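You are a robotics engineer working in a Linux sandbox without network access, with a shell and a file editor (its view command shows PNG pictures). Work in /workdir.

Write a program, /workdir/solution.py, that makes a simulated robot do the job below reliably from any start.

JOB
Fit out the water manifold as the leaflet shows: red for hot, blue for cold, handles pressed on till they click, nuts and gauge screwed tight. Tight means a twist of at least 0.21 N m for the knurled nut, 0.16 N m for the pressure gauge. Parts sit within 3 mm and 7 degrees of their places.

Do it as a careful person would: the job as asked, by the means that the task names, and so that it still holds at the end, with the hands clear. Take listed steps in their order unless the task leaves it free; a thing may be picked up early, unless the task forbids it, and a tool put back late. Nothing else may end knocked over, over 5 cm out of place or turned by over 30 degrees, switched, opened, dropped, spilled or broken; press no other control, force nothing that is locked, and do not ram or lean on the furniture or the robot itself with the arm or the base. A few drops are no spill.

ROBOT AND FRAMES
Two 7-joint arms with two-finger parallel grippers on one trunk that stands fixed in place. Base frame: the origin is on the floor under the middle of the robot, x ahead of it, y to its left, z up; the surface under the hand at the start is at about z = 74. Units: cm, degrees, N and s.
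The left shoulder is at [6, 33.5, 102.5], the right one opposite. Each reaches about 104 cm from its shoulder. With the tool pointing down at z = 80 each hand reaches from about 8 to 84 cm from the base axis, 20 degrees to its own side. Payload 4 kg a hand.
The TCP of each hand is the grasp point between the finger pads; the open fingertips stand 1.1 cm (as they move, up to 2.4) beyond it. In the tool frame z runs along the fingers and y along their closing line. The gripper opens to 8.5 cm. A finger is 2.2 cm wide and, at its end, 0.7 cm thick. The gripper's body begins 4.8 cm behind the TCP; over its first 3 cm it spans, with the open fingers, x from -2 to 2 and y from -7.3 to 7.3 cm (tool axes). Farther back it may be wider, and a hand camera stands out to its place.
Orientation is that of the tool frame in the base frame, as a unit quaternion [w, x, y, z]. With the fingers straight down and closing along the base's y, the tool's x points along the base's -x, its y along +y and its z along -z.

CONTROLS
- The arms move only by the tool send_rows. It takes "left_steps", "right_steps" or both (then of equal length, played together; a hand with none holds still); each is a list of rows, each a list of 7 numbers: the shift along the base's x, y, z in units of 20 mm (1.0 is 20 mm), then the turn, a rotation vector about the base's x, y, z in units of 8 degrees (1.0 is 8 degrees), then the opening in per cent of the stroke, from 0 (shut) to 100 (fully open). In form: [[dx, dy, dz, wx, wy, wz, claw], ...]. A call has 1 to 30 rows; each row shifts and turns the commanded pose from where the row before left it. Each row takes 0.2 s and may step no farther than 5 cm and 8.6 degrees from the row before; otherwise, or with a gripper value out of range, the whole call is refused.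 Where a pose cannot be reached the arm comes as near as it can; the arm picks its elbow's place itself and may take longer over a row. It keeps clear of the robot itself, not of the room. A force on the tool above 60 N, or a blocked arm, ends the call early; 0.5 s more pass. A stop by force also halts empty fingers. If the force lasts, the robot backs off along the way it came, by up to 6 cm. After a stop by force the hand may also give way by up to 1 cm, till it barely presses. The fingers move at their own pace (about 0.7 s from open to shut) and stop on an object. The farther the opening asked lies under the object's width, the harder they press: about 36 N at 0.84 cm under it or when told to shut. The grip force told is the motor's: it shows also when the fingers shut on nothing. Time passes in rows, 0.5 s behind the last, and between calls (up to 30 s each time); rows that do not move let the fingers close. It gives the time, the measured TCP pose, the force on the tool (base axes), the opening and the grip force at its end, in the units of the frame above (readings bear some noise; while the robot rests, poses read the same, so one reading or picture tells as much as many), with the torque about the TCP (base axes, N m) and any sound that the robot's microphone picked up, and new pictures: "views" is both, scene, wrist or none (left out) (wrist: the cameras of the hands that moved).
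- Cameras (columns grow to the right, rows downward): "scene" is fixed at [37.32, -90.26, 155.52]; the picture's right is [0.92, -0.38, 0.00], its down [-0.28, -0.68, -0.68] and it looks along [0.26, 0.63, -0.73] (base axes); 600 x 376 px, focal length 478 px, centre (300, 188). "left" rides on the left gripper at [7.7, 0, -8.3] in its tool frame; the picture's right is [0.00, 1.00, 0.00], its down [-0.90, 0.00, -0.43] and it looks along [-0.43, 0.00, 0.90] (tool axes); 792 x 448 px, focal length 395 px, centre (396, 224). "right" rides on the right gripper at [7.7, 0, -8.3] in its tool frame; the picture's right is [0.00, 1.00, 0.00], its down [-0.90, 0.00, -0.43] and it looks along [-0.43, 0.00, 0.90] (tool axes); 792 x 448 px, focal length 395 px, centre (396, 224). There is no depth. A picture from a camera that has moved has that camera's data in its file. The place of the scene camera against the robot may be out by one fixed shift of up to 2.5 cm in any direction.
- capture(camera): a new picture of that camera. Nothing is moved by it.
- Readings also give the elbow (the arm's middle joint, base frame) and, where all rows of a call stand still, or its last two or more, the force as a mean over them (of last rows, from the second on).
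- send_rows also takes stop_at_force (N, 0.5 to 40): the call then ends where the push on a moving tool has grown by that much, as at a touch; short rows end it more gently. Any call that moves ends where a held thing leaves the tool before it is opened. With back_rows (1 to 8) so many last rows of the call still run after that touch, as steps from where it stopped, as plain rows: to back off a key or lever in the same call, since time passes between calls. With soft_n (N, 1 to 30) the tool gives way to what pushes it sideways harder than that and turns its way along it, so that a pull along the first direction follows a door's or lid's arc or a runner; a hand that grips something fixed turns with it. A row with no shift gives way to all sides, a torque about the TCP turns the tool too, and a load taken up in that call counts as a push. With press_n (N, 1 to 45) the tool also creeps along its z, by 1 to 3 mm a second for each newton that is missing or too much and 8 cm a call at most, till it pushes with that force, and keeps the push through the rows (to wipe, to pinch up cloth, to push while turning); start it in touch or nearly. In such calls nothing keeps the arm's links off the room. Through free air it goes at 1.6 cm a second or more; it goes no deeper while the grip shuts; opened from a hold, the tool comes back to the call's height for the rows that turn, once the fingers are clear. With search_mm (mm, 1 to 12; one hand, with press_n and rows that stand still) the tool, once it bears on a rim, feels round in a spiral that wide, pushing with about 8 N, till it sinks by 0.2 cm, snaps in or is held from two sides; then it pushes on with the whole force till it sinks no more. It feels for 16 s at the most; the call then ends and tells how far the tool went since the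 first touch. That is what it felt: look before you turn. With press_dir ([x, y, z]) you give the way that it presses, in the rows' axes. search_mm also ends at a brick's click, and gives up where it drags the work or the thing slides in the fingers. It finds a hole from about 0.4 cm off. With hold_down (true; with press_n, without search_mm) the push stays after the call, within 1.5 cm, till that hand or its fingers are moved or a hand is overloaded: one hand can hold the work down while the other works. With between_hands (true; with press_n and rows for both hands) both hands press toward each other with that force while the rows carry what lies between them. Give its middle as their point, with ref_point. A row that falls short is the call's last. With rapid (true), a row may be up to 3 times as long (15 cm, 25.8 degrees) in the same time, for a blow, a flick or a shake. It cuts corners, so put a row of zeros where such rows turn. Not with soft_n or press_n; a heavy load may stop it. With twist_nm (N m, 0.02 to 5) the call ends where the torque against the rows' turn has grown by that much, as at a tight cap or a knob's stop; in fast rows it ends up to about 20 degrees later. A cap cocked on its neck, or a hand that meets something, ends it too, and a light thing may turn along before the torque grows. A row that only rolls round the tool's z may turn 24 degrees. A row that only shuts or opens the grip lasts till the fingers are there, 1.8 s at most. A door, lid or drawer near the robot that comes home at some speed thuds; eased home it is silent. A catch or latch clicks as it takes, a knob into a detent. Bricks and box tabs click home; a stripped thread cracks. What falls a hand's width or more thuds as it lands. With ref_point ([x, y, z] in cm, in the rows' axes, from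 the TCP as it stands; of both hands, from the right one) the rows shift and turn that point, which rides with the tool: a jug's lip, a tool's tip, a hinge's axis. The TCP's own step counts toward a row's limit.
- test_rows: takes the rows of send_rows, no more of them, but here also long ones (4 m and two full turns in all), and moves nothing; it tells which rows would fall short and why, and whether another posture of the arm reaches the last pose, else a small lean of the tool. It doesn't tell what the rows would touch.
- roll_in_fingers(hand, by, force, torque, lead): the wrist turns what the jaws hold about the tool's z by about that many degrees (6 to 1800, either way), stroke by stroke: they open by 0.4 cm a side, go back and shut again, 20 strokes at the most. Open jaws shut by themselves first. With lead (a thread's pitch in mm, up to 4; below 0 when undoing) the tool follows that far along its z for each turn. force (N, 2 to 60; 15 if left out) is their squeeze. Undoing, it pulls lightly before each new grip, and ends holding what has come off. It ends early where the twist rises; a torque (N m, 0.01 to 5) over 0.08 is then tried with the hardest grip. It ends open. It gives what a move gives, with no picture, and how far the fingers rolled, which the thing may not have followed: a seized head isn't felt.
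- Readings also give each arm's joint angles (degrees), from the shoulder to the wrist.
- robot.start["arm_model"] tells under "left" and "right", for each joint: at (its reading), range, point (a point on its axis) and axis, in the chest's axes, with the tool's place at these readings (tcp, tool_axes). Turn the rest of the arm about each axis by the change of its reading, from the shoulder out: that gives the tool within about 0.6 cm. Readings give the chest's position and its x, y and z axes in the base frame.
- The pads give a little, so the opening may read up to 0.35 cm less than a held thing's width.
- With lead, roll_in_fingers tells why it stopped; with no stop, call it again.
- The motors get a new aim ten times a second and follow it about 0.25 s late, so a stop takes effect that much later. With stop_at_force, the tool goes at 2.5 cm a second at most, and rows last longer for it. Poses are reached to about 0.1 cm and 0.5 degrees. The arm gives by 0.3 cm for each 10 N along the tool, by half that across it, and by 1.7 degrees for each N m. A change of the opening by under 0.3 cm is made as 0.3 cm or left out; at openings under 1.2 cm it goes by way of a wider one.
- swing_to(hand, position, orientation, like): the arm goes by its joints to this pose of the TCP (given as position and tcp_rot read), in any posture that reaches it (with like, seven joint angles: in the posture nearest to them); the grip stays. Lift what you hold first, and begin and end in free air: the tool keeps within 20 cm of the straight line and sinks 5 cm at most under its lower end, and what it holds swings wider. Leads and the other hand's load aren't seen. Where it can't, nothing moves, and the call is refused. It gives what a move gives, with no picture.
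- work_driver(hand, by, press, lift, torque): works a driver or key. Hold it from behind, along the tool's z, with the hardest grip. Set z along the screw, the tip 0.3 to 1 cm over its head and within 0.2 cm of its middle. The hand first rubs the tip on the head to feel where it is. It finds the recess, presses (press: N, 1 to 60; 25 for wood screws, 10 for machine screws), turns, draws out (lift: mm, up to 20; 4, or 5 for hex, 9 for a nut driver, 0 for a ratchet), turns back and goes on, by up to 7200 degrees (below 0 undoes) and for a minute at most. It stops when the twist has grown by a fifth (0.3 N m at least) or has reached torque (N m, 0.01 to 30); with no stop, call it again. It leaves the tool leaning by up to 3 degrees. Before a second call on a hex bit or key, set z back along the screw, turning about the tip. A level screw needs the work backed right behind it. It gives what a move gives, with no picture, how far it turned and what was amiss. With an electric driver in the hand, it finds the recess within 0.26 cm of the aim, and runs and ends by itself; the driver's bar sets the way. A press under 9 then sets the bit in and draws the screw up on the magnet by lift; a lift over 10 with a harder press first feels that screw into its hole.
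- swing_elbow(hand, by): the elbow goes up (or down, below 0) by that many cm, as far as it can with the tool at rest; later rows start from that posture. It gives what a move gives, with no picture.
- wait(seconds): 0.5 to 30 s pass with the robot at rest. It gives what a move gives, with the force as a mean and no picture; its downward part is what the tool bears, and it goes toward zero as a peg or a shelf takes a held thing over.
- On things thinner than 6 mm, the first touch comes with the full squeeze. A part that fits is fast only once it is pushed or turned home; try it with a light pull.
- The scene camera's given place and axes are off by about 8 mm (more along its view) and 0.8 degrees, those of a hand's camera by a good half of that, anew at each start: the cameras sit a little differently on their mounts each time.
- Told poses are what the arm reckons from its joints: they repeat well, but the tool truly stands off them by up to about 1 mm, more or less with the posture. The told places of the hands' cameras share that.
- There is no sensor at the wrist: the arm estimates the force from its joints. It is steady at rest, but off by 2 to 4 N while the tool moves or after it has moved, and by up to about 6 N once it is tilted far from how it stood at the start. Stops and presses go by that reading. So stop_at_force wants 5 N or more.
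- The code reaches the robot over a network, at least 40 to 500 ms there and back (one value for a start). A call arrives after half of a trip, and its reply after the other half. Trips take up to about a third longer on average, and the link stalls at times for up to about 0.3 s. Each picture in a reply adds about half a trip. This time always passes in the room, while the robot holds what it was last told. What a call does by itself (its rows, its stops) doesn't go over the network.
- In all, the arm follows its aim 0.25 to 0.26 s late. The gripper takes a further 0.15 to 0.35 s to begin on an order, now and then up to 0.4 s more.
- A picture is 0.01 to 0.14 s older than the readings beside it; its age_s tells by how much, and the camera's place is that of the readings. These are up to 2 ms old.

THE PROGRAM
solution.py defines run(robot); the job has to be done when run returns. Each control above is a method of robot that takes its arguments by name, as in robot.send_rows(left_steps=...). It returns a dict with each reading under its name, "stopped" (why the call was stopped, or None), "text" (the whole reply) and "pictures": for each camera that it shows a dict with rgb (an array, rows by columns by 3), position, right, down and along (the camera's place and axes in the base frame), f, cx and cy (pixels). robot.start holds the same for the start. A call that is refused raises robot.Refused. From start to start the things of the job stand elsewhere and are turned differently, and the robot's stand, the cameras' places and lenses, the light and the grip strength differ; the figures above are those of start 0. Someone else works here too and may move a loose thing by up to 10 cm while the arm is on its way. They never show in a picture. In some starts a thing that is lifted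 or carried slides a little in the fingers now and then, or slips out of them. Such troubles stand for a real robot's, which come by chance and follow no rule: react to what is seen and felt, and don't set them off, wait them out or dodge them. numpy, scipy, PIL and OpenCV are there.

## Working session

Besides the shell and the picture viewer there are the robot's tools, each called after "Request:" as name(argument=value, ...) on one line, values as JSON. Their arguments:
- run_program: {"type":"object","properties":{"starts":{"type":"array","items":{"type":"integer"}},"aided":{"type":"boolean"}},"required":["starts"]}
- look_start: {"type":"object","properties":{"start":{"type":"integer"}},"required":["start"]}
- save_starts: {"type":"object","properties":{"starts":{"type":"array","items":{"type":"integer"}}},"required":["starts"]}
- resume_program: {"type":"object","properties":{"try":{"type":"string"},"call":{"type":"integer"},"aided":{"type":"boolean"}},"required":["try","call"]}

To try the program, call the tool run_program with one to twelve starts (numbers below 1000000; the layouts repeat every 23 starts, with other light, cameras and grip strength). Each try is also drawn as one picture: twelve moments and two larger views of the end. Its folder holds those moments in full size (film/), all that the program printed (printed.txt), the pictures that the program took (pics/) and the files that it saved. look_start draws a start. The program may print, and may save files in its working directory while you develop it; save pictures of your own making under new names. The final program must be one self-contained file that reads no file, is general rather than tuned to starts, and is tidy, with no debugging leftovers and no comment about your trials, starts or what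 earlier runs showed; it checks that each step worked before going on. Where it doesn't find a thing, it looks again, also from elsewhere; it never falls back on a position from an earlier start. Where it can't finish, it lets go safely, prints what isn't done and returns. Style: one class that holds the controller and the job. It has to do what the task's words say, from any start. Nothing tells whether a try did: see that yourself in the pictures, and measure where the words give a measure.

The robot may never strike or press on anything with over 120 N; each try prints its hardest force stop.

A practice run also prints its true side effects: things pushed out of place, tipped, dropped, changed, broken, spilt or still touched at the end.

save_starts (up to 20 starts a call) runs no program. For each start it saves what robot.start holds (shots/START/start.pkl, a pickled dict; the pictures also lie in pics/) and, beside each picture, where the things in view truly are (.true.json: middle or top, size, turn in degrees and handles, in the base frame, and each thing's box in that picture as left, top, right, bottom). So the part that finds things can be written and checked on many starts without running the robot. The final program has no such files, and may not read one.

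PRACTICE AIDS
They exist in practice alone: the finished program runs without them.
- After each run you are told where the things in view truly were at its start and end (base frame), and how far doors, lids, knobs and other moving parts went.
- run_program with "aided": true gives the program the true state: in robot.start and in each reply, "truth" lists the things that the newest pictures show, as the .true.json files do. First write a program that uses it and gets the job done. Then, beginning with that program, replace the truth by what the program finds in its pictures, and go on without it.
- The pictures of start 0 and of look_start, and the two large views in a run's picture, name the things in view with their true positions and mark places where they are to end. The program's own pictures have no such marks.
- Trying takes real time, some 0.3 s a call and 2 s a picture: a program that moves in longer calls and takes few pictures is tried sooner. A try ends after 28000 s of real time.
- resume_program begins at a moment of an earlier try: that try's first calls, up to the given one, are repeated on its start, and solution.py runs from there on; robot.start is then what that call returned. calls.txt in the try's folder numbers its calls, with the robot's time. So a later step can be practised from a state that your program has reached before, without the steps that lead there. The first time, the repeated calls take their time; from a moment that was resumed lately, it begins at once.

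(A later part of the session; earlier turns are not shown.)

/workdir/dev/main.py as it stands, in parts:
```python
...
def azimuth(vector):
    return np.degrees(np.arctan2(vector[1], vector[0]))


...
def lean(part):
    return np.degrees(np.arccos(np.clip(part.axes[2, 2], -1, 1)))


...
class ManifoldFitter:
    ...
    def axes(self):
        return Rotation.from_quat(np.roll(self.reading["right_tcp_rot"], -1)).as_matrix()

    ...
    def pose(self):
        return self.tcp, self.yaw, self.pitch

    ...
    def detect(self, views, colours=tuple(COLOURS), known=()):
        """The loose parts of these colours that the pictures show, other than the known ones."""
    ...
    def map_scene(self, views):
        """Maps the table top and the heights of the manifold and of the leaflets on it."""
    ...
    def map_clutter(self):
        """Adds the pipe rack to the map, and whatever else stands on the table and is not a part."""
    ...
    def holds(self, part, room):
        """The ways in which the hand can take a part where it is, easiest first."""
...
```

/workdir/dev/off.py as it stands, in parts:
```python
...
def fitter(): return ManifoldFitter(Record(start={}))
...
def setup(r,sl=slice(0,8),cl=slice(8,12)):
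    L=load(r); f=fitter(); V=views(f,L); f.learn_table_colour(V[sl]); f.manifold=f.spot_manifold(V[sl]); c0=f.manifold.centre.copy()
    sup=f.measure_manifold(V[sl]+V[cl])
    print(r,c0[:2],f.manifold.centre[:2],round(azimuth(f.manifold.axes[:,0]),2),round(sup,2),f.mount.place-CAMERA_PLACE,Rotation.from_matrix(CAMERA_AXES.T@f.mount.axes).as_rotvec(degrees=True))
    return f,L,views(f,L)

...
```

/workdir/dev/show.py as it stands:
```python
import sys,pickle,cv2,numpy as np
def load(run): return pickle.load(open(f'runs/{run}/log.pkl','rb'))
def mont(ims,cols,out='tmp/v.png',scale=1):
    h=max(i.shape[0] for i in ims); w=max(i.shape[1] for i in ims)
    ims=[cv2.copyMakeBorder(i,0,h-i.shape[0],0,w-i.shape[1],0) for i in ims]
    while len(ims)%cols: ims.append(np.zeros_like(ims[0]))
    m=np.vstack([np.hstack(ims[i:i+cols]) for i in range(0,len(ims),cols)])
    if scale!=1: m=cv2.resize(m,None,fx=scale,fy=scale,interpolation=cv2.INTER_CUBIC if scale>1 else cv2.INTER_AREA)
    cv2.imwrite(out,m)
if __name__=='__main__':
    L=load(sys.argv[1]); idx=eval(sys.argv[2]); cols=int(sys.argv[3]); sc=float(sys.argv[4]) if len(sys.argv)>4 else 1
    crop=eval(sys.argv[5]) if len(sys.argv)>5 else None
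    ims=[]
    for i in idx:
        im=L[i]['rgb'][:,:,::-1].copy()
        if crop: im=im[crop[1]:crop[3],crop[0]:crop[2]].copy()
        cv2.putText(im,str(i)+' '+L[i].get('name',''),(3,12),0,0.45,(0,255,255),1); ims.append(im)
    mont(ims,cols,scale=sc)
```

```bash
cd /workdir && sed -n 420,830p dev/main.py
```

```text
        """Goes along a path, lets the arm settle and takes a picture."""
        self.play(self.rows_along(path) + self.still(2), views="wrist")
        return self.view()

    def view(self):
        """The hand camera's picture of the newest reply, or a fresh one."""
        pictures = self.reading.get("pictures") or self.robot.capture(camera="right")["pictures"]
        return self.make_view(pictures["right"], self.tcp, self.width)

    def make_view(self, picture, tcp, width):
        told = np.stack([picture["right"], picture["down"], picture["along"]], 1)
        view = Record(tcp=tcp, tool=told @ CAMERA_AXES.T, focal=picture["f"], colours=None, masks={},
                      middle=np.array([picture["cx"], picture["cy"]], float),
                      tone=np.log(cv2.GaussianBlur(picture["rgb"].astype(np.float32), (0, 0), 0.7) + 15))
        view.open = np.ones(view.tone.shape[:2], np.uint8)
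        for bounds in finger_boxes(width):
            self.paint(view.open, self.project(view, tcp + box(*bounds) @ view.tool.T), 0)
        view.open = cv2.erode(view.open, np.ones((7, 7), np.uint8), borderValue=0)
        return view

    def camera(self, view):
        return view.tcp + view.tool @ self.mount.place, view.tool @ self.mount.axes

    def project(self, view, points):
        eye, axes = self.camera(view)
        seen = (points - eye) @ axes
        return view.middle + view.focal * seen[..., :2] / np.maximum(seen[..., 2:], 0.5)

    @staticmethod
    def paint(image, pixels, value):
        """Fills the convex hull of some pixels."""
        corners = np.round(np.clip(pixels, -1e5, 1e5) * 16).astype(np.int32)
        cv2.fillConvexPoly(image, cv2.convexHull(corners), value, shift=4)

    @staticmethod
    def sample(image, pixels):
        """The image's values at these pixels, 0 outside it."""
        u, v = np.round(pixels[..., 0]).astype(int), np.round(pixels[..., 1]).astype(int)
        inside = (u >= 0) & (u < image.shape[1]) & (v >= 0) & (v < image.shape[0])
        return image[v * inside, u * inside] * inside

    @staticmethod
    def chroma(view):
        tone = cv2.GaussianBlur(view.tone, (0, 0), 0.8)
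        return tone[..., 0] - tone[..., 1], tone[..., 2] - tone[..., 1], tone.mean(2)

    def learn_table_colour(self, views):
        """The table's green is the commonest greenish chroma; all colours are judged against it."""
        counts = 0
        for view in views:
            red, blue, _ = self.chroma(view)
            greenish = (view.open > 0) & (red + blue < -0.12)
            counts = counts + np.histogram2d(red[greenish], blue[greenish], 100, [[-0.5, 0.5], [-0.8, 0.2]])[0]
        peak = np.unravel_index(cv2.GaussianBlur(counts, (0, 0), 1.5).argmax(), counts.shape)
        self.table_chroma = np.array([-0.495, -0.795]) + 0.01 * np.array(peak)

    def colours(self, view):
        """Sorts a picture's pixels into colour classes."""
        if view.colours is None:
            red, blue, light = self.chroma(view)
            table, level = self.table_chroma, np.median(light)
            for span in (0.09, 0.05, 0.04):
                near = (np.hypot(red - table[0], blue - table[1]) < span) & (view.open > 0)
                if near.mean() > 0.03:
                    table, level = (np.median(red[near]), np.median(blue[near])), np.median(light[near])
            red, blue, light = red - table[0], blue - table[1], light - level
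            view.colours = np.select(
                [view.open == 0,
                 (red > 0.42) & (blue > -0.12 - 0.1 * red),
                 (blue - red > 0.25) & (blue > 0.24),
                 (red - blue > 0.22) & (red > 0.12),
                 (np.abs(red - 0.01) < 0.075) & (np.abs(blue - 0.01) < 0.075) & (light < 0.35) & (light > -0.85),
                 light < -0.45,
                 light > 0.22],
                [HIDDEN, RED, BLUE, WARM, GREEN, DARK, WHITE], GREY).astype(np.uint8)
        return view.colours

    def plan_view(self, views, height):
        """For each colour class, in how many pictures each cell of the map shows it at this height."""
        cells = np.stack([MAP_X, MAP_Y, np.full(MAP_X.shape, TABLE + height)], 2)
        seen = np.stack([self.sample(self.colours(view), self.project(view, cells)) for view in views])
        return np.stack([(seen == colour).sum(0) for colour in range(8)]).astype(np.float32)

    # ---------------------------------------------------------------- fitting shapes to pictures

    def outline(self, view, thing):
        """Points along a thing's edges that the picture should show, with their pixels and normals."""
        shape, eye = SHAPES[thing.kind], self.camera(view)[0]
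        loops, hulls = [], []
        for solid in visible_solids(thing):
            points = placed(thing, solid)
            pixels = self.project(view, points).astype(np.float32)
            order = cv2.convexHull(pixels, returnPoints=False).ravel()
            loops.append(points[order])
            hulls.append(pixels[order])
        for rim, side in shape.rims:
            points = placed(thing, rim)
            sight = eye - points.mean(0)
            if side * sight @ thing.axes[:, 2] > 0.25 * np.linalg.norm(sight):
                loops.append(points)
        found = []
        for index, loop in enumerate(loops):
            loop = np.vstack([loop, loop[:1]])
            steps = np.diff(self.project(view, loop), axis=0)
            lengths = np.linalg.norm(steps, axis=1) + 1e-9
            ends = np.cumsum(lengths)
            count = int(np.clip(ends[-1] / 3, 10, 60 if len(loop) > 5 else 160))
            along = (np.arange(count) + 0.5) / count * ends[-1]
            edge = np.searchsorted(ends, along)
            points = loop[edge + 1] + ((ends[edge] - along) / lengths[edge])[:, None] * (loop[edge] - loop[edge + 1])
            pixels = self.project(view, points)
            shown = self.sample(view.open, pixels) > 0
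            for other, hull in enumerate(hulls):
                if other != index and index < len(hulls):
                    shown &= [cv2.pointPolygonTest(hull, tuple(pixel), True) < -1 for pixel in pixels]
            normals = steps[edge][:, ::-1] * [1, -1] / lengths[edge, None]
            found.append(np.hstack([points, pixels, normals])[shown])
        found = np.vstack(found)
        return found[:, :3], found[:, 3:5], found[:, 5:]

    @staticmethod
    def nearest_edges(view, pixels, normals, reach, shade):
        """How far along each normal the clearest edge within reach lies, and how clear it is."""
        step = max(0.25, reach / 24)
        span = int(np.ceil(0.5 / step))
        count = int(reach / step) + 2 + span
        line = np.arange(-count, count + 1) * step
        spots = (pixels[:, None] + line[None, :, None] * normals[:, None]).astype(np.float32)
        tones = cv2.remap(view.tone, spots[..., 0], spots[..., 1], cv2.INTER_CUBIC, borderMode=cv2.BORDER_REPLICATE)
        slope = (tones[:, 2 * span:] - tones[:, :-2 * span]) / (2 * span * step)
        grey = slope.mean(2, keepdims=True)
        contrast = np.sqrt(((slope - grey) ** 2).sum(2) + (shade * grey[..., 0]) ** 2)
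        line = line[span:-span]
        peaks = (contrast[:, 1:-1] >= contrast[:, :-2]) & (contrast[:, 1:-1] > contrast[:, 2:])
        best = (peaks * contrast[:, 1:-1] * np.exp(-0.5 * (line[1:-1] / reach) ** 2)).argmax(1)
        each = np.arange(len(best))
        before, at, after = (contrast[each, best + k] for k in range(3))
        offsets = line[best + 1] + step * np.clip(0.5 * (before - after) / (before - 2 * at + after - 1e-9), -1, 1)
        return offsets, at * peaks[each, best]

    def fit(self, thing, views, spread, reaches, frame=None, calibrate=False):
        """Moves a thing till its edges lie on those in the pictures.

        spread: how far it may be off, in cm along and degrees about the frame's axes (else the base's).
        reaches: how far from its edges to look, in cm, round by round. With calibrate, the camera's
        seat on the hand is corrected too.
        """
        frame = np.eye(3) if frame is None else frame
        spread = np.r_[spread[:3], np.radians(spread[3:]), [0.4] * 3, [0.008] * 3][:12 if calibrate else 6]
        moved = np.zeros(len(spread))
        for reach in reaches:
            matrix, vector = np.diag(spread ** -2), -moved / spread ** 2
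            for view in views:
                points, pixels, normals = self.outline(view, thing)
                if len(points) < 6:
                    continue
                eye, axes = self.camera(view)
                seen = (points - eye) @ axes
                pixel_reach = max(1.5, reach * view.focal / np.median(seen[:, 2]))
                offsets, contrast = self.nearest_edges(view, pixels, normals, pixel_reach, SHAPES[thing.kind].shade)
                pull = np.c_[normals, -(normals * seen[:, :2]).sum(1) / seen[:, 2]] * view.focal / seen[:, 2:]
                outward = pull @ axes.T
                slopes = np.hstack([outward @ frame, np.cross(points - thing.centre, outward) @ frame,
                                    -outward @ view.tool, -np.cross(seen, pull)])[:, :len(spread)]
                weights = np.clip(contrast / 0.03, 0, 1) / (1 + (offsets / (0.4 * pixel_reach)) ** 2)
                matrix += slopes.T @ (slopes * weights[:, None])
                vector += slopes.T @ (offsets * weights)
            step = np.linalg.solve(matrix, vector)
            moved += step
            thing.centre = thing.centre + frame @ step[:3]
            thing.axes = Rotation.from_rotvec(frame @ step[3:6]).as_matrix() @ thing.axes
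            if calibrate:
                self.mount.place = self.mount.place + step[6:9]
                self.mount.axes = self.mount.axes @ Rotation.from_rotvec(step[9:]).as_matrix()
        return thing

    def edge_support(self, thing, view):
        """The share of a thing's edges that the picture bears out."""
        points, pixels, normals = self.outline(view, thing)
        if len(points) < 6:
            return 0.0
        slack = max(1.2, 0.07 * view.focal / np.linalg.norm(thing.centre - self.camera(view)[0]))
        offsets, contrast = self.nearest_edges(view, pixels, normals, 2.5 * slack, SHAPES[thing.kind].shade)
        return np.mean((np.abs(offsets) < slack) * np.clip(contrast / 0.025 - 0.6, 0, 1))

    # ---------------------------------------------------------------- finding parts

    def ray(self, view, pixels, height):
        """Where the lines of sight through these pixels come to a height."""
        eye, axes = self.camera(view)
        rays = np.c_[(pixels - view.middle) / view.focal, np.ones(len(pixels))] @ axes.T
        return eye + rays * (height - eye[2]) / np.minimum(rays[:, 2:], -0.05)

    def mask(self, view, colour):
        """The pixels of a colour, small holes filled, less the manifold's own and the fitted parts'."""
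        if colour not in view.masks:
            mask = np.isin(self.colours(view), COLOURS[colour]).astype(np.uint8)
            known = np.zeros_like(mask)
            own = {"brass": manifold_boxes(), "plain": []}.get(colour, painted_boxes())
            for solid in [placed(self.manifold, box(*bounds)) for bounds in own] + [corners(p) for p in self.fitted]:
                self.paint(known, self.project(view, solid), 1)
            mask &= 1 - cv2.dilate(known, np.ones((5, 5), np.uint8))
            mask = cv2.morphologyEx(mask, cv2.MORPH_OPEN, np.ones((1, 1) if colour == "brass" else (3, 3), np.uint8))
            mask = cv2.morphologyEx(mask, cv2.MORPH_CLOSE, np.ones((3, 3), np.uint8))
            contours = cv2.findContours(mask, cv2.RETR_LIST, cv2.CHAIN_APPROX_NONE)[0]
            small = [contour for contour in contours if cv2.contourArea(contour) < 0.02 * mask.size]
            for contour in small:
                cv2.drawContours(mask, [contour], 0, 1, -1)
            view.masks[colour] = mask
        return view.masks[colour]

    def blobs(self, view, colour):
        """Patches of a colour on the table that may be parts."""
        eye = self.camera(view)[0]
        count, labels, stats, middles = cv2.connectedComponentsWithStats(self.mask(view, colour))
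        for label in np.flatnonzero(stats[1:, cv2.CC_STAT_AREA] > 60) + 1:
            spot = self.ray(view, middles[label][None], TABLE + 1.5)[0]
            distance, depth = np.linalg.norm(spot - eye), (spot - eye) @ self.camera(view)[1][:, 2]
            area = stats[label, cv2.CC_STAT_AREA] * (depth / view.focal) ** 2 * depth / distance
            kinds = [kind for kind in KINDS[colour] if SHAPES[kind].area[0] < area < SHAPES[kind].area[1]]
            if kinds and self.table[cell_of(spot)] and distance < 55:
                pixels = np.argwhere(labels == label)[:, ::-1]
                cut = (cv2.dilate((labels == label).astype(np.uint8), np.ones((5, 5))) > view.open).any()
                yield Record(view=view, colour=colour, kinds=kinds, pixels=pixels[::len(pixels) // 60 + 1],
                             rank=distance ** 2 / (eye[2] - TABLE) + 30 * cut)

    def views_of(self, point, views, most=4):
        """The best pictures of a point: near, steep and with nothing fixed in the way."""
        ranked = []
        for index, view in enumerate(views):
            eye = self.camera(view)[0]
            distance = np.linalg.norm(eye - point)
            around = self.project(view, point + box(-0.8, 0.8, -0.8, 0.8, 0, 0))
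            sight = point + np.arange(2.5, 30, 0.5)[:, None] * (eye - point) / distance
            if self.sample(view.open, around).all() and (sight[:, 2] > self.fixed_heights[cell_of(sight)]).all():
                ranked.append((distance ** 2 / (eye[2] - point[2]), index))
        return [views[index] for _, index in sorted(ranked)[:most]]

    def overlap(self, part, view):
        """How well a part's silhouette and the patch of its colour cover each other."""
        eye = self.camera(view)[0]
        scale = view.focal / np.linalg.norm(part.centre - eye)
        solids = [self.project(view, placed(part, solid)) for solid in visible_solids(part)]
        low = np.maximum(np.vstack(solids).min(0) - 0.6 * scale, 0).astype(int)
        high = np.maximum(np.vstack(solids).max(0) + 0.6 * scale, 0).astype(int)
        window = np.s_[low[1]:high[1], low[0]:high[0]]
        seen = self.mask(view, part.colour)[window]
        if seen.size == 0:
            return 0.0
        if part.kind == "gauge":
            seen = seen | self.mask(view, "brass")[window]
        drawn = np.zeros_like(seen)
        for pixels in solids:
            self.paint(drawn, pixels - low, 1)
        near = cv2.dilate(drawn, np.ones((int(1.2 * scale) | 1,) * 2, np.uint8))
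        return (drawn & seen).sum() / max((drawn & view.open[window] | seen & near).sum(), 1)

    def gauge_marks(self, part, views):
        """How far a would-be gauge shows its white face and its brass stem where it should."""
        shares = []
        for view in views:
            sight = self.camera(view)[0] - part.centre
            facing = sight @ part.axes[:, 2] / np.linalg.norm(sight)
            points, colour = (circle(1.6, 2.3), WHITE) if facing > 0.3 else (circle(0.3, -1.6), WARM)
            shares.append(np.mean(self.sample(self.colours(view), self.project(view, placed(part, points))) == colour))
        return min(1.0, 2 * np.mean(shares))

    def judge(self, part, views):
        """Scores a part's pose from 0 to 1 by the pictures that agree with it best."""
        marks = [0.5 * self.edge_support(part, view) + 0.5 * self.overlap(part, view) for view in views]
        part.score = float(np.mean(sorted(marks)[-3:])) if marks else 0.0
        if part.kind == "gauge" and views:
            part.score *= self.gauge_marks(part, views)
        return part

    def explain(self, blob, views):
        """The part, and the pose of it, that best accounts for a blob in all the pictures."""
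        heights = TABLE + np.arange(0.5, 9, 0.25)
        middle = blob.pixels.mean(0)[None]
        others = [view for view in self.views_of(self.ray(blob.view, middle, TABLE + 3)[0], views, 6)
                  if view is not blob.view]
        agreement = [sum(self.sample(self.mask(view, blob.colour),
                                     self.project(view, self.ray(blob.view, blob.pixels, height))).mean()
                         for view in others) - 0.01 * height for height in heights]
        centre = self.ray(blob.view, middle, heights[np.argmax(np.convolve(agreement - np.min(agreement),
                                                                           [1, 2, 3, 2, 1], "same"))])[0]
        views = [blob.view] + [view for view in self.views_of(centre, views) if view is not blob.view][:3]

        def likeliest(kind, tilt, floor=None):
            poses = []
            for yaw in range(0, 360 if tilt % 180 else 180 if kind == "handle" else 1, 15):
                part = Record(kind=kind, colour=blob.colour, centre=centre, axes=turn("z", yaw) @ turn("x", tilt))
                if floor is not None:
                    part = resting(part, floor)
                    bulk = placed(part, visible_solids(part)[0].mean(0) * (0.3 if kind == "handle" else 1))
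                    part.centre = part.centre + self.ray(blob.view, middle, bulk[2])[0] - bulk
                poses.append((np.mean([self.overlap(part, view) for view in views[:3]]), yaw, part))
            return max(poses)[::2]

        found = []
        floor = TABLE + (BOARD_TOP if self.board[cell_of(centre)] else 0)
        for kind in blob.kinds:
            for order, tilt in enumerate(SHAPES[kind].rests):
                cover, part = likeliest(kind, tilt, floor + (RACK_FLOOR if kind == "pipe" and tilt == 0 else 0))
                if cover > 0.25:
                    self.fit(part, views, (0.5, 0.5, 1e-3, 1e-3, 1e-3, 10), (0.6, 0.4, 0.3, 0.2, 0.12, 0.1))
                    self.judge(part, views).score -= 0.03 * (order > 0)
                    part.level = True
                    found.append(part)
        if len(views) > 1 and max([part.score for part in found], default=0) < 0.72:
            for kind in blob.kinds:
                tries = sorted([likeliest(kind, tilt) for tilt in (20, 45, 70, 90, 110, 135, 160)], key=lambda t: -t[0])
                for cover, part in tries[:3]:
                    if cover > 0.3:
                        self.fit(part, views, (1, 1, 1, 20, 20, 20), (0.7, 0.5, 0.4, 0.3, 0.2, 0.15, 0.1, 0.1))
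                        self.judge(part, views).score -= 0.1
                        part.level = False
                        if corners(part)[:, 2].min() > TABLE - 0.4:
                            found.append(part)
        return max(found, key=lambda part: part.score, default=None)

    def detect(self, views, colours=tuple(COLOURS), known=()):
        """The loose parts of these colours that the pictures show, other than the known ones."""
        found, failed = [], []
        blobs = [blob for view in views for colour in colours for blob in self.blobs(view, colour)]
        for blob in sorted(blobs, key=lambda blob: (blob.colour == "brass", blob.rank)):
            middle = blob.pixels.mean(0)
            spot = self.ray(blob.view, middle[None], TABLE + 1.5)[0]
            hulls = [cv2.convexHull(self.project(blob.view, corners(part)).astype(np.float32))
                     for part in [*found, *known] if part.colour == blob.colour or part.kind in ("gauge", "nut")]
            if any(cv2.pointPolygonTest(hull, tuple(middle), True) > -2 for hull in hulls):
                continue
            if sum(np.linalg.norm(spot - other) < 2.5 for other in failed) >= 3:
                continue
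            part = self.explain(blob, views)
            if part is None or part.score < 0.5:
                failed.append(spot)
            elif all(np.linalg.norm(part.centre - other.centre) > 1.2 for other in [*found, *known]):
                found.append(part)
        return found

    # ---------------------------------------------------------------- the scene

    def survey(self):
        """Pictures of the whole work area, straight down from above."""
        views = []
        for reach, bearing in ((38, -20), (58, -18), (76, -16), (76, 3), (76, 24), (58, 32), (56, 6), (36, 30)):
            eye = SHOULDER + turn("z", bearing) @ [reach, 0, 7.5]
            yaw = 180.0 + bearing
            views.append(self.look([(eye - tool_axes(yaw, -25) @ CAMERA_PLACE, yaw, -25.0)]))
        return views

    def spot_manifold(self, views):
        """The manifold's rough pose: a wood and brass oblong with table all round it."""
        counts = self.plan_view(views, BOARD_TOP)
        total = np.maximum(counts[1:].sum(0), 1)
        warm, green = (counts[WARM] + counts[RED] + counts[BLUE]) / total, counts[GREEN] / total
        offsets = np.stack(np.meshgrid(*[np.arange(-22, 22.1, CELL)] * 2, indexing="ij"), 2)
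        best = (-np.inf,)
        for yaw in np.arange(-30, 30.1, 1.0):
            local = np.abs(offsets @ turn("z", yaw)[:2, :2])
            outside = np.maximum(local[..., 0] - 8.5, local[..., 1] - 15)
            rim, surround = (outside < 0) & (outside > -1.5), (outside > 0) & (outside < 1.5)
            inside = (rim / rim.sum() + (outside < 0) / (outside < 0).sum()) / 2
            score = cv2.filter2D(warm - green, -1, inside) + cv2.filter2D(green - warm, -1, surround / surround.sum())
            cell = np.unravel_index(score.argmax(), score.shape)
            best = max(best, (score[cell], yaw, MAP_X[cell], MAP_Y[cell]))
        score, yaw, x, y = best
        axes = turn("z", yaw)
        return Record(kind="board", centre=np.array([x, y, TABLE]) - axes @ [5.0, 0, 0], axes=axes, score=score)

    def view_manifold(self):
        """Pictures of the manifold from four sides, which also show how the camera sits on the hand."""
        above = self.manifold.centre + self.manifold.axes @ [2.0, 0.0, 19.0]
        return [self.look([(above, yaw, 0.0)]) for yaw in (280.0, 200.0, 120.0, 50.0)]

    def measure_manifold(self, views):
        """Finds the manifold's exact pose and the camera's seat together."""
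        level = (1, 1, 1e-3, 1e-3, 1e-3, 2)
        self.fit(self.manifold, views, level, (1.0, 0.8, 0.6, 0.4, 0.3, 0.2), calibrate=True)
        self.manifold.kind = "manifold"
        self.fit(self.manifold, views, level, (0.2, 0.15, 0.12, 0.1, 0.1, 0.1, 0.1), calibrate=True)
        return np.median([self.edge_support(self.manifold, view) for view in views])

    def map_scene(self, views):
        """Maps the table top and the heights of the manifold and of the leaflets on it."""
        counts = self.plan_view(views, 0.0)
        green = cv2.morphologyEx((counts[GREEN] > 0).astype(np.uint8), cv2.MORPH_OPEN, disc(0.5))
        sure = cv2.morphologyEx((counts[GREEN] > 0.4 * counts[1:].sum(0)).astype(np.uint8), cv2.MORPH_OPEN, disc(1.0))
        count, labels, stats, _ = cv2.connectedComponentsWithStats(sure)
        top = labels == 1 + stats[1:, cv2.CC_STAT_AREA].argmax()
        table = footprint(np.c_[MAP_X[top], MAP_Y[top]])
        self.board = footprint(placed(self.manifold, box(*manifold_boxes()[0])))
        self.covered = table & (green == 0) & (cv2.dilate(self.board.astype(np.uint8), disc(1.5)) == 0)
        broad = cv2.morphologyEx(self.covered.astype(np.uint8), cv2.MORPH_OPEN, np.ones((33, 33), np.uint8)) > 0
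        ramp = np.zeros(MAP_X.shape, np.float32)
        for row in range(1, len(ramp)):
            ramp[row] = np.where(broad[row] | (ramp[row - 1] > 8) & (green[row] == 0), ramp[row - 1] + 2.05 * CELL, 0)
        self.fixed_heights = TABLE + np.minimum(ramp, 27.5)
        for bounds in manifold_boxes():
            self.raise_map(self.fixed_heights, placed(self.manifold, box(*bounds)))
        self.table = table & (ramp < 3)

    @staticmethod
    def raise_map(heights, solid):
        cells = footprint(solid)
        heights[cells] = np.maximum(heights[cells], solid[:, 2].max())

    def map_clutter(self):
        """Adds the pipe rack to the map, and whatever else stands on the table and is not a part."""
        clutter = self.covered.copy()
```

```bash
cd /workdir && sed -n 830,1210p dev/main.py; cat dev/off.py; cat dev/d1.py; cat tmp/t6.py
```

```text
        clutter = self.covered.copy()
        for part in self.loose:
            clutter &= cv2.dilate(footprint(corners(part)).astype(np.uint8), disc(1.5)) == 0
        pipes = np.array([part.centre[:2] for part in self.loose if part.kind == "pipe" and lean(part) < 10])
        if len(pipes) > 1:
            along, across = np.linalg.svd(pipes - pipes.mean(0))[2]
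            offsets = np.stack([MAP_X, MAP_Y], 2) - pipes.mean(0)
            rack = self.covered & (np.abs(offsets @ along) < 18) & (np.abs(offsets @ across) < 2.2)
            clutter &= cv2.dilate(rack.astype(np.uint8), disc(1.0)) == 0
            self.fixed_heights[rack] = np.maximum(self.fixed_heights[rack], TABLE + RACK_TOP)
        clutter = cv2.morphologyEx(clutter.astype(np.uint8), cv2.MORPH_OPEN, disc(0.5)) > 0
        self.fixed_heights[clutter] = np.maximum(self.fixed_heights[clutter], TABLE + 6.5)

    def heights(self, without=()):
        """The height map with all parts on it but some."""
        heights = self.fixed_heights.copy()
        for part in self.loose + self.fitted:
            if all(part is not other for other in without):
                for solid in SHAPES[part.kind].solids:
                    self.raise_map(heights, placed(part, solid))
        return heights

    def study_scene(self):
        self.park_left_arm()
        self.take_easy_posture()
        views = self.survey()
        self.learn_table_colour(views)
        self.manifold = self.spot_manifold(views)
        views += self.view_manifold()
        if self.measure_manifold(views) < 0.3:
            raise RuntimeError("the manifold was not found")
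        self.map_scene(views)
        self.loose = self.detect(views)
        self.map_clutter()

    def refit(self, part, views):
        """A copy of a loose part, corrected and scored by new pictures."""
        spread = (0.4, 0.4, 1e-3, 1e-3, 1e-3, 8) if part.level else (0.15, 0.15, 0.1, 3, 3, 3)
        return self.judge(self.fit(posed(part), views, spread, (0.5, 0.3, 0.2, 0.12, 0.08, 0.08)), views)

    def refresh(self, views):
        """Brings the list of loose parts up to date with new pictures."""
        kept = []
        for part in self.loose:
            seen = self.views_of(part.centre, views)
            kept.append(self.refit(part, seen) if seen else part)
        kept = [part for part in kept if part.score > SURE]
        self.loose = kept + self.detect(views, known=kept)

    def look_around(self, point):
        """Looks at a place from three sides."""
        views, bearing = [], azimuth(point - SHOULDER)
        self.set_opening(8.5)
        for side in (-60, 0, 60):
            yaw = 180 + bearing + side
            eye = np.r_[point[:2], TABLE + 30] + turn("z", bearing + 1.5 * side) @ [-3 if side == 0 else 8, 0, 0]
            for _ in range(12):
                place = eye - tool_axes(yaw, -20) @ CAMERA_PLACE
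                if posture(place, yaw, -20)[1] < 1.5:
                    break
                eye = eye + 0.12 * (np.array([55, -30, eye[2]]) - eye)
            self.travel((place, yaw, -20.0), views="wrist")
            views.append(self.view())
        self.refresh(views)

    def look_everywhere(self):
        self.set_opening(8.5)
        self.travel((np.array([45.0, -40.0, 100.0]), 180.0, 0.0))
        self.refresh(self.survey() + self.view_manifold())

    # ---------------------------------------------------------------- planning

    def room(self, without=()):
        """Height maps with the things on them widened: for the pads with much and little room, for the rest."""
        heights = self.heights(without)
        return [cv2.dilate(heights, disc(radius)) for radius in (0.5, 0.25, 0.75)]

    @staticmethod
    def clear(room, tight, pose, widths):
        """Whether the hand is free at a pose, with its fingers anywhere between two openings."""
        axes = tool_axes(*pose[1:])
        for points, heights, margin in zip(hand_points(*np.round(widths, 1)), (room[tight], room[2]), (0.08, 0.4)):
            points = pose[0] + points @ axes.T
            if (points[:, 2] - heights[cell_of(points)]).min() < margin:
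                return False
        return True

    @staticmethod
    def grip_on(part, yaw, pitch):
        """Where the tool has to be to take a part with this yaw and pitch, and how wide the part is there."""
        axes, kind = tool_axes(yaw, pitch), PARTS[part.kind]
        crosswise = abs(part.axes[:, 2] @ axes[:, 1]) < 0.2
        solid = placed(part, SHAPES[part.kind].solids[0]) if crosswise else corners(part)
        spans = (solid - part.centre) @ axes[:, 1]
        point = placed(part, UP * kind.grip) if crosswise else part.centre + axes[:, 1] * (spans.max() + spans.min()) / 2
        sin, cos = abs(np.sin(np.radians(pitch))), np.cos(np.radians(pitch))
        depth = kind.depth if pitch == 0 and lean(part) < 10 else max(kind.depth, 0.9)
        share = min(1.0, (point[2] - corners(part)[:, 2].min() - 0.15) / (depth * cos + 1.1 * sin))
        width = np.ptp(spans)
        inside = np.array([np.sign(pitch) * 1.1 * (1 - share), 0, tip_length(width) - share * depth])
        return point - axes @ inside, width, crosswise

    def holds(self, part, room):
        """The ways in which the hand can take a part where it is, easiest first."""
        upright = lean(part) < 6 or lean(part) > 174
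        if part.kind == "handle":
            yaws = azimuth(part.axes[:, 0]) + np.arange(0, 360, 90)
        else:
            yaws = np.arange(0, 360, 15) if upright else azimuth(part.axes[:, 2]) + np.arange(0, 360, 90)
        either_way = part.kind in ("pipe", "ferrule")
        flipped = posed(part, axes=part.axes @ turn("x", 180))
        found = []
        for way in [part] if not either_way else [max(part, flipped, key=lambda p: p.axes[2, 2])] if upright else [part, flipped]:
            for yaw in yaws:
                for pitch in (0, -8, -16, -24, -32, -39, -45, -52, -58, 8, 16, 24, 32, 39, 45):
                    place, width, crosswise = self.grip_on(way, yaw, pitch)
                    yaw, strain = posture(place, yaw, pitch)
                    if width > 7.4 or strain + posture(place + 5 * UP, yaw, pitch, 73.2)[1] == np.inf:
                        continue
                    for tight, play in enumerate((1.6, 0.9)):
                        if self.clear(room, tight, (place, yaw, pitch), (width, width + play)):
                            ahead = turn("z", yaw)[:, 0] @ way.axes[:, 2]
                            found.append(Record(
                                part=way, pose=(place, yaw, pitch), width=width, opening=width + play,
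                                lean=np.degrees(np.arctan2(ahead, way.axes[2, 2])) if crosswise else None,
                                cost=strain + 1.5 * tight + abs(pitch) / 16 + abs(yaw - self.yaw) / 300))
                            break
        return sorted(found, key=lambda hold: hold.cost)

    @staticmethod
    def carried(hold, yaw, pitch, centre):
        """The tool pose that brings a held part's middle to a point, and the part as it is there."""
        swing = tool_axes(yaw, pitch) @ tool_axes(*hold.pose[1:]).T
        return ((centre + swing @ (hold.pose[0] - hold.part.centre), yaw, pitch),
                posed(hold.part, centre=centre, axes=swing @ hold.part.axes))

    def way_onto(self, site, hold, room):
        """The best tool pose for fitting a part straight from a hold, with its cost, or None."""
        if hold.lean is None:
            return None
        pitch = hold.pose[2] + hold.lean
        if abs(pitch) > PARTS[site.kind].slant + 1 or site.kind == "handle" and hold.width > 2:
            return None
        options = []
        for yaw in azimuth(self.manifold.axes[:, 0]) + np.arange(0, 360, 180 if site.kind == "handle" else 15):
            (place, _, _), _ = self.carried(hold, yaw, pitch, site.centre)
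            yaw, strain = posture(place, yaw, pitch)
            strain += posture(place + UP * (PARTS[site.kind].entry + 2.5), yaw, pitch, 73.0)[1]
            liked = 120 if PARTS[site.kind].screw and pitch == 0 else 180
            for tight in (0, 1):
                if strain < np.inf and self.clear(room, tight, (place, yaw, pitch), (hold.width, hold.width + 0.9)):
                    options.append((strain / 2 + 1.5 * tight + abs(yaw - liked) / 120, yaw, place))
                    break
        cost, yaw, place = min(options, key=lambda option: option[0], default=(None,) * 3)
        return None if cost is None else (cost, (place, yaw, pitch))

    def free_spots(self, room, start, end):
        """Bare places on the table within easy reach, handiest between two points first."""
        bare = (self.table & (room[1] < TABLE + 0.1)).astype(np.uint8)
        radius = cv2.distanceTransform(bare, cv2.DIST_L2, 5)[::10, ::10] * CELL
        spots = np.stack([MAP_X, MAP_Y, np.full(MAP_X.shape, TABLE)], 2)[::10, ::10]
        reach = np.linalg.norm((spots - SHOULDER)[..., :2], axis=2)
        good = (radius > 3.5) & (reach > 30) & (reach < 64)
        spots, radius = spots[good], radius[good]
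        cost = (np.linalg.norm(spots - start, axis=1) + np.linalg.norm(spots - end, axis=1)) / 4 - np.minimum(radius, 8)
        return spots[np.argsort(cost)[:120]]

    def way_down(self, hold, swing, spots, room, useful):
        """A tool pose that sets a part down on a bare place after pitching it by an angle, or None."""
        pitch = hold.pose[2] + swing
        if not -60 < pitch < 51:
            return None
        for spot in spots:
            options = []
            for yaw in np.arange(0, 360, 20):
                part = resting(self.carried(hold, yaw, pitch, spot)[1], TABLE)
                (place, _, _), part = self.carried(hold, yaw, pitch, part.centre)
                yaw, strain = posture(place, yaw, pitch)
                if strain < 1.5:
                    options.append((strain + abs(yaw - hold.pose[1]) / 200, (place, yaw, pitch), part))
            for cost, pose, part in sorted(options, key=lambda option: option[0]):
                if self.clear(room, 0, pose, (hold.width, hold.width + 1.2)) and useful(part):
                    return cost, pose
        return None

    def plan(self, part, site):
        """The next move for a part: fit it, else stand it up, else lay it where it can be stood up."""
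        room = self.room([part])
        holds = self.holds(part, room)
        mates = [other for other in self.fitted if np.linalg.norm((other.centre - site.centre)[:2]) < 1.5]
        site_room = self.room([part, *mates])
        spots = self.free_spots(room, part.centre, site.centre)

        def rights(hold):
            return hold.lean is not None and -60 < hold.pose[2] + hold.lean < 51

        def fits(then):
            return any(self.way_onto(site, hold, site_room) for hold in self.holds(then, room)[:12])

        def can_be_righted(then):
            return any(rights(hold) and hold.pose[2] <= 0 for hold in self.holds(then, room))

        def lay(hold):
            side = SHAPES[part.kind].rests[0] or 90
            return [hold.lean - side * sign for sign in (1, -1)] if lean(part) > 115 and hold.lean is not None else [0]

        stages = [
            ("fit", lambda hold: self.way_onto(site, hold, site_room)),
            ("stand", lambda hold: rights(hold) and part.kind != "pipe"
             and self.way_down(hold, hold.lean, spots, room, fits)),
            ("lay", lambda hold: next(filter(None, (self.way_down(hold, wrap(swing), spots[:30], room, can_be_righted)
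                                                    for swing in lay(hold))), None))]
        for rank, (stage, way) in enumerate(stages):
            options = list(islice(filter(lambda option: option[1], ((hold, way(hold)) for hold in holds[:80])), 4))
            if options:
                hold, (cost, pose) = min(options, key=lambda option: option[0].cost + option[1][0])
                return Record(stage=stage, part=part, hold=hold, pose=pose, cost=20 * rank + hold.cost + cost)
        return None

    # ---------------------------------------------------------------- handling

    def in_hand(self):
        """The held part in the base frame."""
        return posed(self.held, centre=self.tcp + self.axes @ self.held.centre, axes=self.axes @ self.held.axes)

    def pose_for(self, centre, yaw, pitch):
        """The tool pose that brings the held part's middle to a point."""
        return centre - tool_axes(yaw, pitch) @ self.held.centre, yaw, pitch

    def forget(self, part):
        self.loose = [other for other in self.loose if other is not part]

    def pick(self, plan):
        """Takes a part, after a last look at it. Returns whether it is in the hand."""
        hold = plan.hold
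        self.travel(hold.pose, hold.opening, views="wrist")
        part = self.refit(hold.part, [self.view()])
        if part.score < SURE - 0.1 or np.linalg.norm(part.centre - hold.part.centre) > 0.6:
            self.forget(plan.part)
            return False
        _, yaw, pitch = hold.pose
        if part.kind == "handle" or 6 < lean(part) < 174:
            yaw += azimuth((part.axes @ hold.part.axes.T)[:, 0])
        place, width, _ = self.grip_on(part, yaw, pitch)
        self.move([(np.r_[place[:2], self.tcp[2]], yaw, pitch)])
        self.forget(plan.part)
        if self.lower((place + 0.3 * UP, yaw, pitch), 10, stride=0.5):
            return False
        self.settle_at((place, yaw, pitch))
        place, axes = self.tcp, self.axes
        self.set_opening(0)
        if abs(self.width - width + 0.05) > 0.4:
            self.set_opening(hold.opening)
            return False
        centre = (part.centre - place) @ axes
        centre[1] -= (self.grip_on(part, yaw, pitch)[0] - place) @ axes[:, 1]
        self.held = posed(part, centre=centre, axes=axes.T @ part.axes, width=self.width)
        return True

    def release(self, play):
        part = self.in_hand()
        self.held = None
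        self.set_opening(part.width + play)
        return part

    def set_down(self, pose):
        """Sets the held part down on the table."""
        self.travel(pose)
        place, yaw, pitch = pose
        place = place + UP * (TABLE - corners(posed(self.held, centre=place + tool_axes(yaw, pitch) @ self.held.centre,
                                                    axes=tool_axes(yaw, pitch) @ self.held.axes))[:, 2].min())
        if not self.lower((place + 0.5 * UP, yaw, pitch), 8, stride=0.5):
            self.lower((place - 0.15 * UP, yaw, pitch), 6, stride=0.12)
        part = self.release(1.2)
        self.loose.append(posed(resting(part, TABLE), level=True))

    def put_on(self, site, pose):
        """Brings the held part onto its place and pushes it home; returns whether it went there."""
        kind = PARTS[site.kind]
        self.travel(pose, views="wrist")
        self.check_hold(self.view())
        seat, yaw, pitch = self.pose_for(site.centre, *pose[1:])
        self.settle_at((seat + UP * (kind.entry + 0.35), yaw, pitch))
        self.lower((seat - 0.1 * UP, yaw, pitch), 7, stride=0.25)
        if site.kind == "handle":
            for options in ({}, {"search_mm": 4}):
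                if "snap" in self.press(35, 6, **options) or self.tcp[2] < seat[2] + 0.15:
                    return True
            return False
        if self.tcp[2] > seat[2] + min(0.35, kind.entry - 0.3):
            self.press(10, search_mm=5)
            if self.tcp[2] > seat[2] + 0.3:
                self.lower((np.r_[self.tcp[:2], seat[2] - 0.1], yaw, pitch), 9)
        return self.tcp[2] < seat[2] + 0.3

    def check_hold(self, view):
        pass

    def screw(self, site):
        """Screws a nut or the gauge tight; returns whether it is."""
        kind, bearing = PARTS[site.kind], azimuth(site.centre - SHOULDER)
        for yaw, pitch in [(120.0, 0.0)] + [(180 + bearing, -lean) for lean in (0.5, 1.0, 1.5, 2.0, 3.0)]:
            place, width, _ = self.grip_on(site, yaw, 0)
            place = site.centre + tool_axes(yaw, pitch)[:, 2] * (site.centre - place)[2]
            if posture(place, yaw, pitch, 73.3)[1] < np.inf:
                break
        self.move([(self.tcp, self.yaw, self.pitch), (place, self.yaw, pitch)], stride=1.0)
        self.settle_at((place, yaw, pitch))
        for _ in range(3):
            self.note(self.robot.roll_in_fingers(hand="right", by=1500, force=20, torque=kind.twist, lead=THREAD_PITCH))
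            self.claw = self.width / 0.0852
            if "torque" in (self.reading["stopped"] or ""):
                return place[2] - self.tcp[2] > 0.4 * kind.screw
        return False

    # ---------------------------------------------------------------- the job

    def sites(self):
        """What goes where, in the leaflet's order."""
        def site(kind, colour, x, y):
            return Record(kind=kind, colour=colour, axes=self.manifold.axes,
                          centre=placed(self.manifold, np.array([x, y, PARTS[kind].seat])))

        sides = [("red" if y > 0 else "blue", y) for y in BRANCHES]
        return ([site("handle", colour, STEM_X, y) for colour, y in sides] + [site("gauge", "plain", PORT_X, 0)]
                + [site("pipe", colour, 0, y) for colour, y in sides]
                + [site("ferrule", "brass", 0, y) for y in BRANCHES] + [site("nut", "plain", 0, y) for y in BRANCHES])

    def next_plan(self, site):
        """The easiest move with any part that belongs on a site."""
        parts = [part for part in self.loose if (part.kind, part.colour) == (site.kind, site.colour)]
        wanted = sum((other.kind, other.colour) == (site.kind, site.colour) for other in self.open_sites)
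        plans = [self.plan(part, site) for part in sorted(parts, key=lambda part: -part.score)[:wanted]]
        return min(filter(None, plans), key=lambda plan: plan.cost, default=None)

    def install(self, site):
        """Fits one part, whatever it takes; returns whether it is fitted."""
        lost_at, searches = None, 0
        for _ in range(10):
            try:
                if lost_at is not None:
                    point, lost_at = lost_at, None
                    self.look_around(point)
                plan = self.next_plan(site)
                if plan is None:
                    searches += 1
                    if searches > 2:
                        return False
                    self.look_everywhere()
                elif not self.pick(plan):
                    lost_at = plan.part.centre
                elif plan.stage != "fit":
                    self.set_down(plan.pose)
                elif self.put_on(site, plan.pose):
                    self.release(0.9)
                    if not PARTS[site.kind].screw or self.screw(site):
                        self.fitted.append(posed(site, centre=site.centre - UP * PARTS[site.kind].screw))
                        return True
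                    return False
                else:
                    self.release(0.9)
                    return False
            except RuntimeError as trouble:
                print(f"{site.kind}: {trouble}")
                lost_at = self.tcp
                self.held = None
        return False

    def run(self):
        self.study_scene()
        self.open_sites = self.sites()
        for site in list(self.open_sites):
            if self.install(site):
                self.open_sites = [other for other in self.open_sites if other is not site]
        self.travel((np.array([45.0, -40.0, 100.0]), 180.0, 0.0), 8.5)
        for site in self.open_sites:
            print(f"Not done: the {site.colour} {site.kind} at {site.centre.round(1)}")


def run(robot):
    ManifoldFitter(robot).run()
import sys; sys.path.insert(0,'dev')
from show import *
import main; from main import *
import time,glob
np.set_printoptions(suppress=True,precision=2,linewidth=170)
PAL=np.array([[0,0,0],[60,140,60],[0,0,255],[255,60,0],[0,170,230],[170,170,170],[255,255,255],[70,70,70]],np.uint8)
def fitter(): return ManifoldFitter(Record(start={}))
def views(f,L): return [f.make_view(p,p['tcp'],p['w']) for p in L]
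def draw(f,v,p,things,boxes=False,crop=None,scale=1):
    im=cv2.resize(p['rgb'][:,:,::-1].copy(),None,fx=scale,fy=scale,interpolation=cv2.INTER_CUBIC)
    for t in things:
        for q in f.outline(v,t)[1]: 
            x,y=((q+0.5)*scale-0.5).round().astype(int)
            if 0<=x<im.shape[1] and 0<=y<im.shape[0]: cv2.circle(im,(int(x),int(y)),0 if scale<3 else 1,(255,255,0),-1)
    if boxes:
        for b in boxes:
            h=cv2.convexHull(((f.project(v,b)+.5)*scale-.5).astype(np.int32)); cv2.polylines(im,[h],True,(255,0,255),1)
    if crop is not None:
        c=f.project(v,crop[0]); r=crop[1]*v.focal/np.linalg.norm(crop[0]-f.camera(v)[0])
        im=cv2.getRectSubPix(im,(int(2*r*scale),)*2,tuple(((c+.5)*scale-.5).tolist())); im=cv2.resize(im,(crop[2],)*2,interpolation=cv2.INTER_AREA if im.shape[0]>crop[2] else cv2.INTER_LINEAR)
    return im
def setup(r,sl=slice(0,8),cl=slice(8,12)):
    L=load(r); f=fitter(); V=views(f,L); f.learn_table_colour(V[sl]); f.manifold=f.spot_manifold(V[sl]); c0=f.manifold.centre.copy()
    sup=f.measure_manifold(V[sl]+V[cl])
    print(r,c0[:2],f.manifold.centre[:2],round(azimuth(f.manifold.axes[:,0]),2),round(sup,2),f.mount.place-CAMERA_PLACE,Rotation.from_matrix(CAMERA_AXES.T@f.mount.axes).as_rotvec(degrees=True))
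    return f,L,views(f,L)

def truth(L):
    T=[]
    for p in L:
        for t in p.get('truth') or []:
            if not any(t['name']==u['name'] and np.linalg.norm(np.subtract(t['centre'],u['centre']))<0.5 for u in T): T.append(t)
    return T
def compare(parts,T,verbose=False):
    out=[];used=set()
    for p in parts:
        c=[(np.linalg.norm(p.centre-t['centre']),i) for i,t in enumerate(T) if p.kind in t['name'] and (p.colour not in('red','blue') or p.colour in t['name'])]
        d,i=min(c,default=(99,0))
        if d<1.5: used.add(i)
        if verbose or d>0.2 or p.score<0.62: print('   ',p.kind,p.colour,p.centre,round(lean(p)),'score',round(p.score,2),p.level,'err',(p.centre-T[i]['centre']) if d<1.5 else 'NONE')
        if d<1.5: out.append((p.kind,*(p.centre-T[i]['centre']),p.score))
    for i,t in enumerate(T):
        if i not in used and any(k in t['name'] for k in('handle','nut','gauge','ferrule',' pipe')): print('    MISSED',t)
    return out
def hmap(H,f=None):
    im=cv2.applyColorMap((np.clip((H-74)/10,0,1)**0.6*255).astype(np.uint8),cv2.COLORMAP_JET)
    if f is not None: im[~f.table&(H<74.1)]=0
    return im[::-1,::-1].copy()


import pickle
class Dbg(ManifoldFitter):
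    log=[]
    def make_view(s,picture,tcp,width):
        s.log.append(dict(picture,tcp=tcp,w=width,name='',truth=s.reading.get('truth'),J=s.reading['right_joint angles']))
        return super().make_view(picture,tcp,width)
def run(robot):
    f=Dbg(robot)
    try:
        f.park_left_arm(); print(f.reading['time'],f.reading['left_position'],f.reading['left_joint angles'],f.reading['stopped'])
        f.take_easy_posture(); print(f.reading['time'],f.tcp,f.reading['right_joint angles'],f.reading['stopped'])
        V=f.survey(); f.learn_table_colour(V); f.manifold=f.spot_manifold(V); print(f.manifold.centre,azimuth(f.manifold.axes[:,0]),f.manifold.score)
        f.view_manifold(); print(f.reading['time'],f.reading['right_joint angles'])
    finally: pickle.dump(f.log,open('log.pkl','wb'))
exec(open('dev/off.py').read())
for r in ('010_start1','010_start8','010_start14'):
    f,L,V=setup(r,slice(1,9),slice(9,13)); V=V[1:];L=L[1:]; t=time.time(); f.map_scene(V); f.loose=f.detect(V); f.map_clutter(); print(len(f.loose),time.time()-t)
    compare(f.loose,truth(L))
    f.open_sites=f.sites()
    if r=='010_start1': continue
    for site in list(f.open_sites):
        for k in range(4):
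            t=time.time(); p=f.next_plan(site)
            if p is None: print(site.kind,'NO PLAN'); break
            print(site.kind,p.stage,p.part.centre.round(),np.round(p.hold.pose[1:]),'->',p.pose[0].round(),np.round(p.pose[1:]),round(p.cost,1),round(time.time()-t,1))
            f.forget(p.part); f.yaw=p.pose[1]
            if p.stage=='fit': f.fitted.append(site); break
            sw=tool_axes(*p.pose[1:])@tool_axes(*p.hold.pose[1:]).T
            f.loose.append(posed(p.hold.part,centre=p.pose[0]+sw@(p.hold.part.centre-p.hold.pose[0]),axes=sw@p.hold.part.axes))
        f.open_sites=[o for o in f.open_sites if o is not site]
for p in L[:1]+L[8:]:
    print(np.round(posture(p['tcp'],azimuth(p['R'][:,1])-90,0),1))
```

View /workdir/start0/pics/000_scene.png

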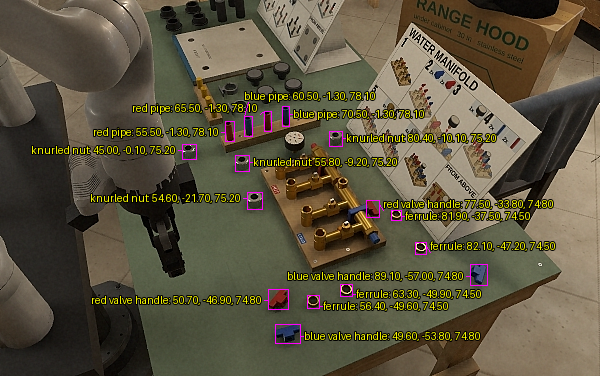

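```bash
cd /workdir && cat > tmp/mk.py <<'E'
exec(open('dev/off.py').read())
import pickle
for r in ('010_start1','010_start8','010_start14','010_start21'):
    try:
        f,L,V=setup(r,slice(1,9),slice(9,13)); V=V[1:];L=L[1:]; f.map_scene(V); f.loose=f.detect(V); f.map_clutter()
    except Exception as e: print(r,e); continue
    d={k:v for k,v in vars(f).items() if k not in('robot',)}
    pickle.dump(d,open(f'tmp/state_{r}.pkl','wb'))
E
python tmp/mk.py; cat > tmp/t7.py <<'E'
exec(open('dev/off.py').read())
import pickle
f=fitter(); vars(f).update(pickle.load(open('tmp/state_010_start8.pkl','rb')))
for p in f.loose:
    if p.kind in('handle','gauge'):
        room=f.room([p]); t=time.time(); H=f.holds(p,room)
        print(p.kind,p.centre,round(lean(p)),round(azimuth(p.axes[:,2])),len(H),round(time.time()-t,2))
        by={}
        for h in H: by.setdefault((round(h.pose[1]/10)*10,None if h.lean is None else round(h.lean),round(h.width,1)),[]).append(h.pose[2])
        for k,v in by.items(): print('    ',k,sorted(v))
E
python tmp/t7.py
```

```text
010_start1 [ 57.25 -23.  ] [ 57.55 -23.46] 0.06 0.81 [ 0.13  0.22 -0.13] [0.05 0.36 0.26]
010_start8 [ 68.   -28.25] [ 67.45 -28.48] -0.11 0.61 [-0.62  0.21  0.26] [ 0.01 -0.13  0.07]
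010_start14 [ 57.25 -23.25] [ 57.61 -23.53] 0.05 0.79 [ 0.37 -0.07 -0.66] [0.05 0.12 0.11]
010_start21 'int' object has no attribute 'shape'
handle [ 55.92 -27.48  74.79] 103 106 34 0.01
     (200, None, np.float64(2.7)) [-8, 0, 8, 16]
     (110, 103, np.float64(4.4)) [-52, -45, -39, -32, -24, -16, -8, 0, 8, 16, 24, 32, 39]
     (290, -103, np.float64(4.4)) [-58, -52, -45, -39, -32, -24, -16, -8, 0, 8, 16, 24, 32, 39, 45]
     (20, None, np.float64(2.7)) [39, 45]
handle [ 42.1  -50.95  74.79] 103 -73 31 0.01
     (200, None, np.float64(2.7)) [-16, -8, 0, 8, 16, 24, 32, 39, 45]
     (110, -103, np.float64(4.4)) [-24, -16, -8, 0, 8, 16, 24, 32, 39, 45]
     (290, 103, np.float64(4.4)) [-8, 0, 8, 16, 24, 32, 39, 45]
     (20, None, np.float64(2.7)) [-8, 0, 8, 16]
handle [ 65.85 -48.4   74.79] 103 -167 30 0.01
     (100, None, np.float64(2.7)) [-32, -24, -16, -8, 0, 8, 16, 24, 32]
     (190, 103, np.float64(4.4)) [-39, -32, -24, -16, -8, 0, 8]
     (280, None, np.float64(2.7)) [-32, -24, -16, -8, 0, 8, 16, 24]
     (10, -103, np.float64(4.4)) [8, 16, 24, 32, 39, 45]
handle [ 61.86 -41.78  74.79] 103 -126 0 0.01
gauge [90.71 -0.34 76.5 ] 90 -7 1 0.01
     (170, -90, np.float64(5.0)) [-52]
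```

```bash
cd /workdir && ls shots | tr '\n' ' '; python - <<'E'
import json,glob,numpy as np
for s in range(23):
    T=[]
    for f in glob.glob(f'shots/{s}/pics/*.true.json'):
        d=json.load(open(f)); d=d if isinstance(d,list) else d.get('things',d)
        T+=d
    if s==0: print(T[0], {t['name'] for t in T})
E
```

```text
0 1 10 1000 1001 1002 1003 1004 1005 1006 1007 11 12 13 14 15 16 17 18 19 2 20 21 22 3 4 5 50008 50009 50010 50011 6 7 8 9 {'name': 'red pipe', 'centre': [55.5, -1.3, 78.1], 'size': [1.6, 1.6, 7.0], 'yaw': -90.0, 'tilt': 0, 'foot_top_z': [74.6, 81.6], 'box': [225, 121, 234, 141]} {'blue valve handle', 'red pipe', 'knurled nut', 'blue pipe', 'ferrule', 'red valve handle'}
```

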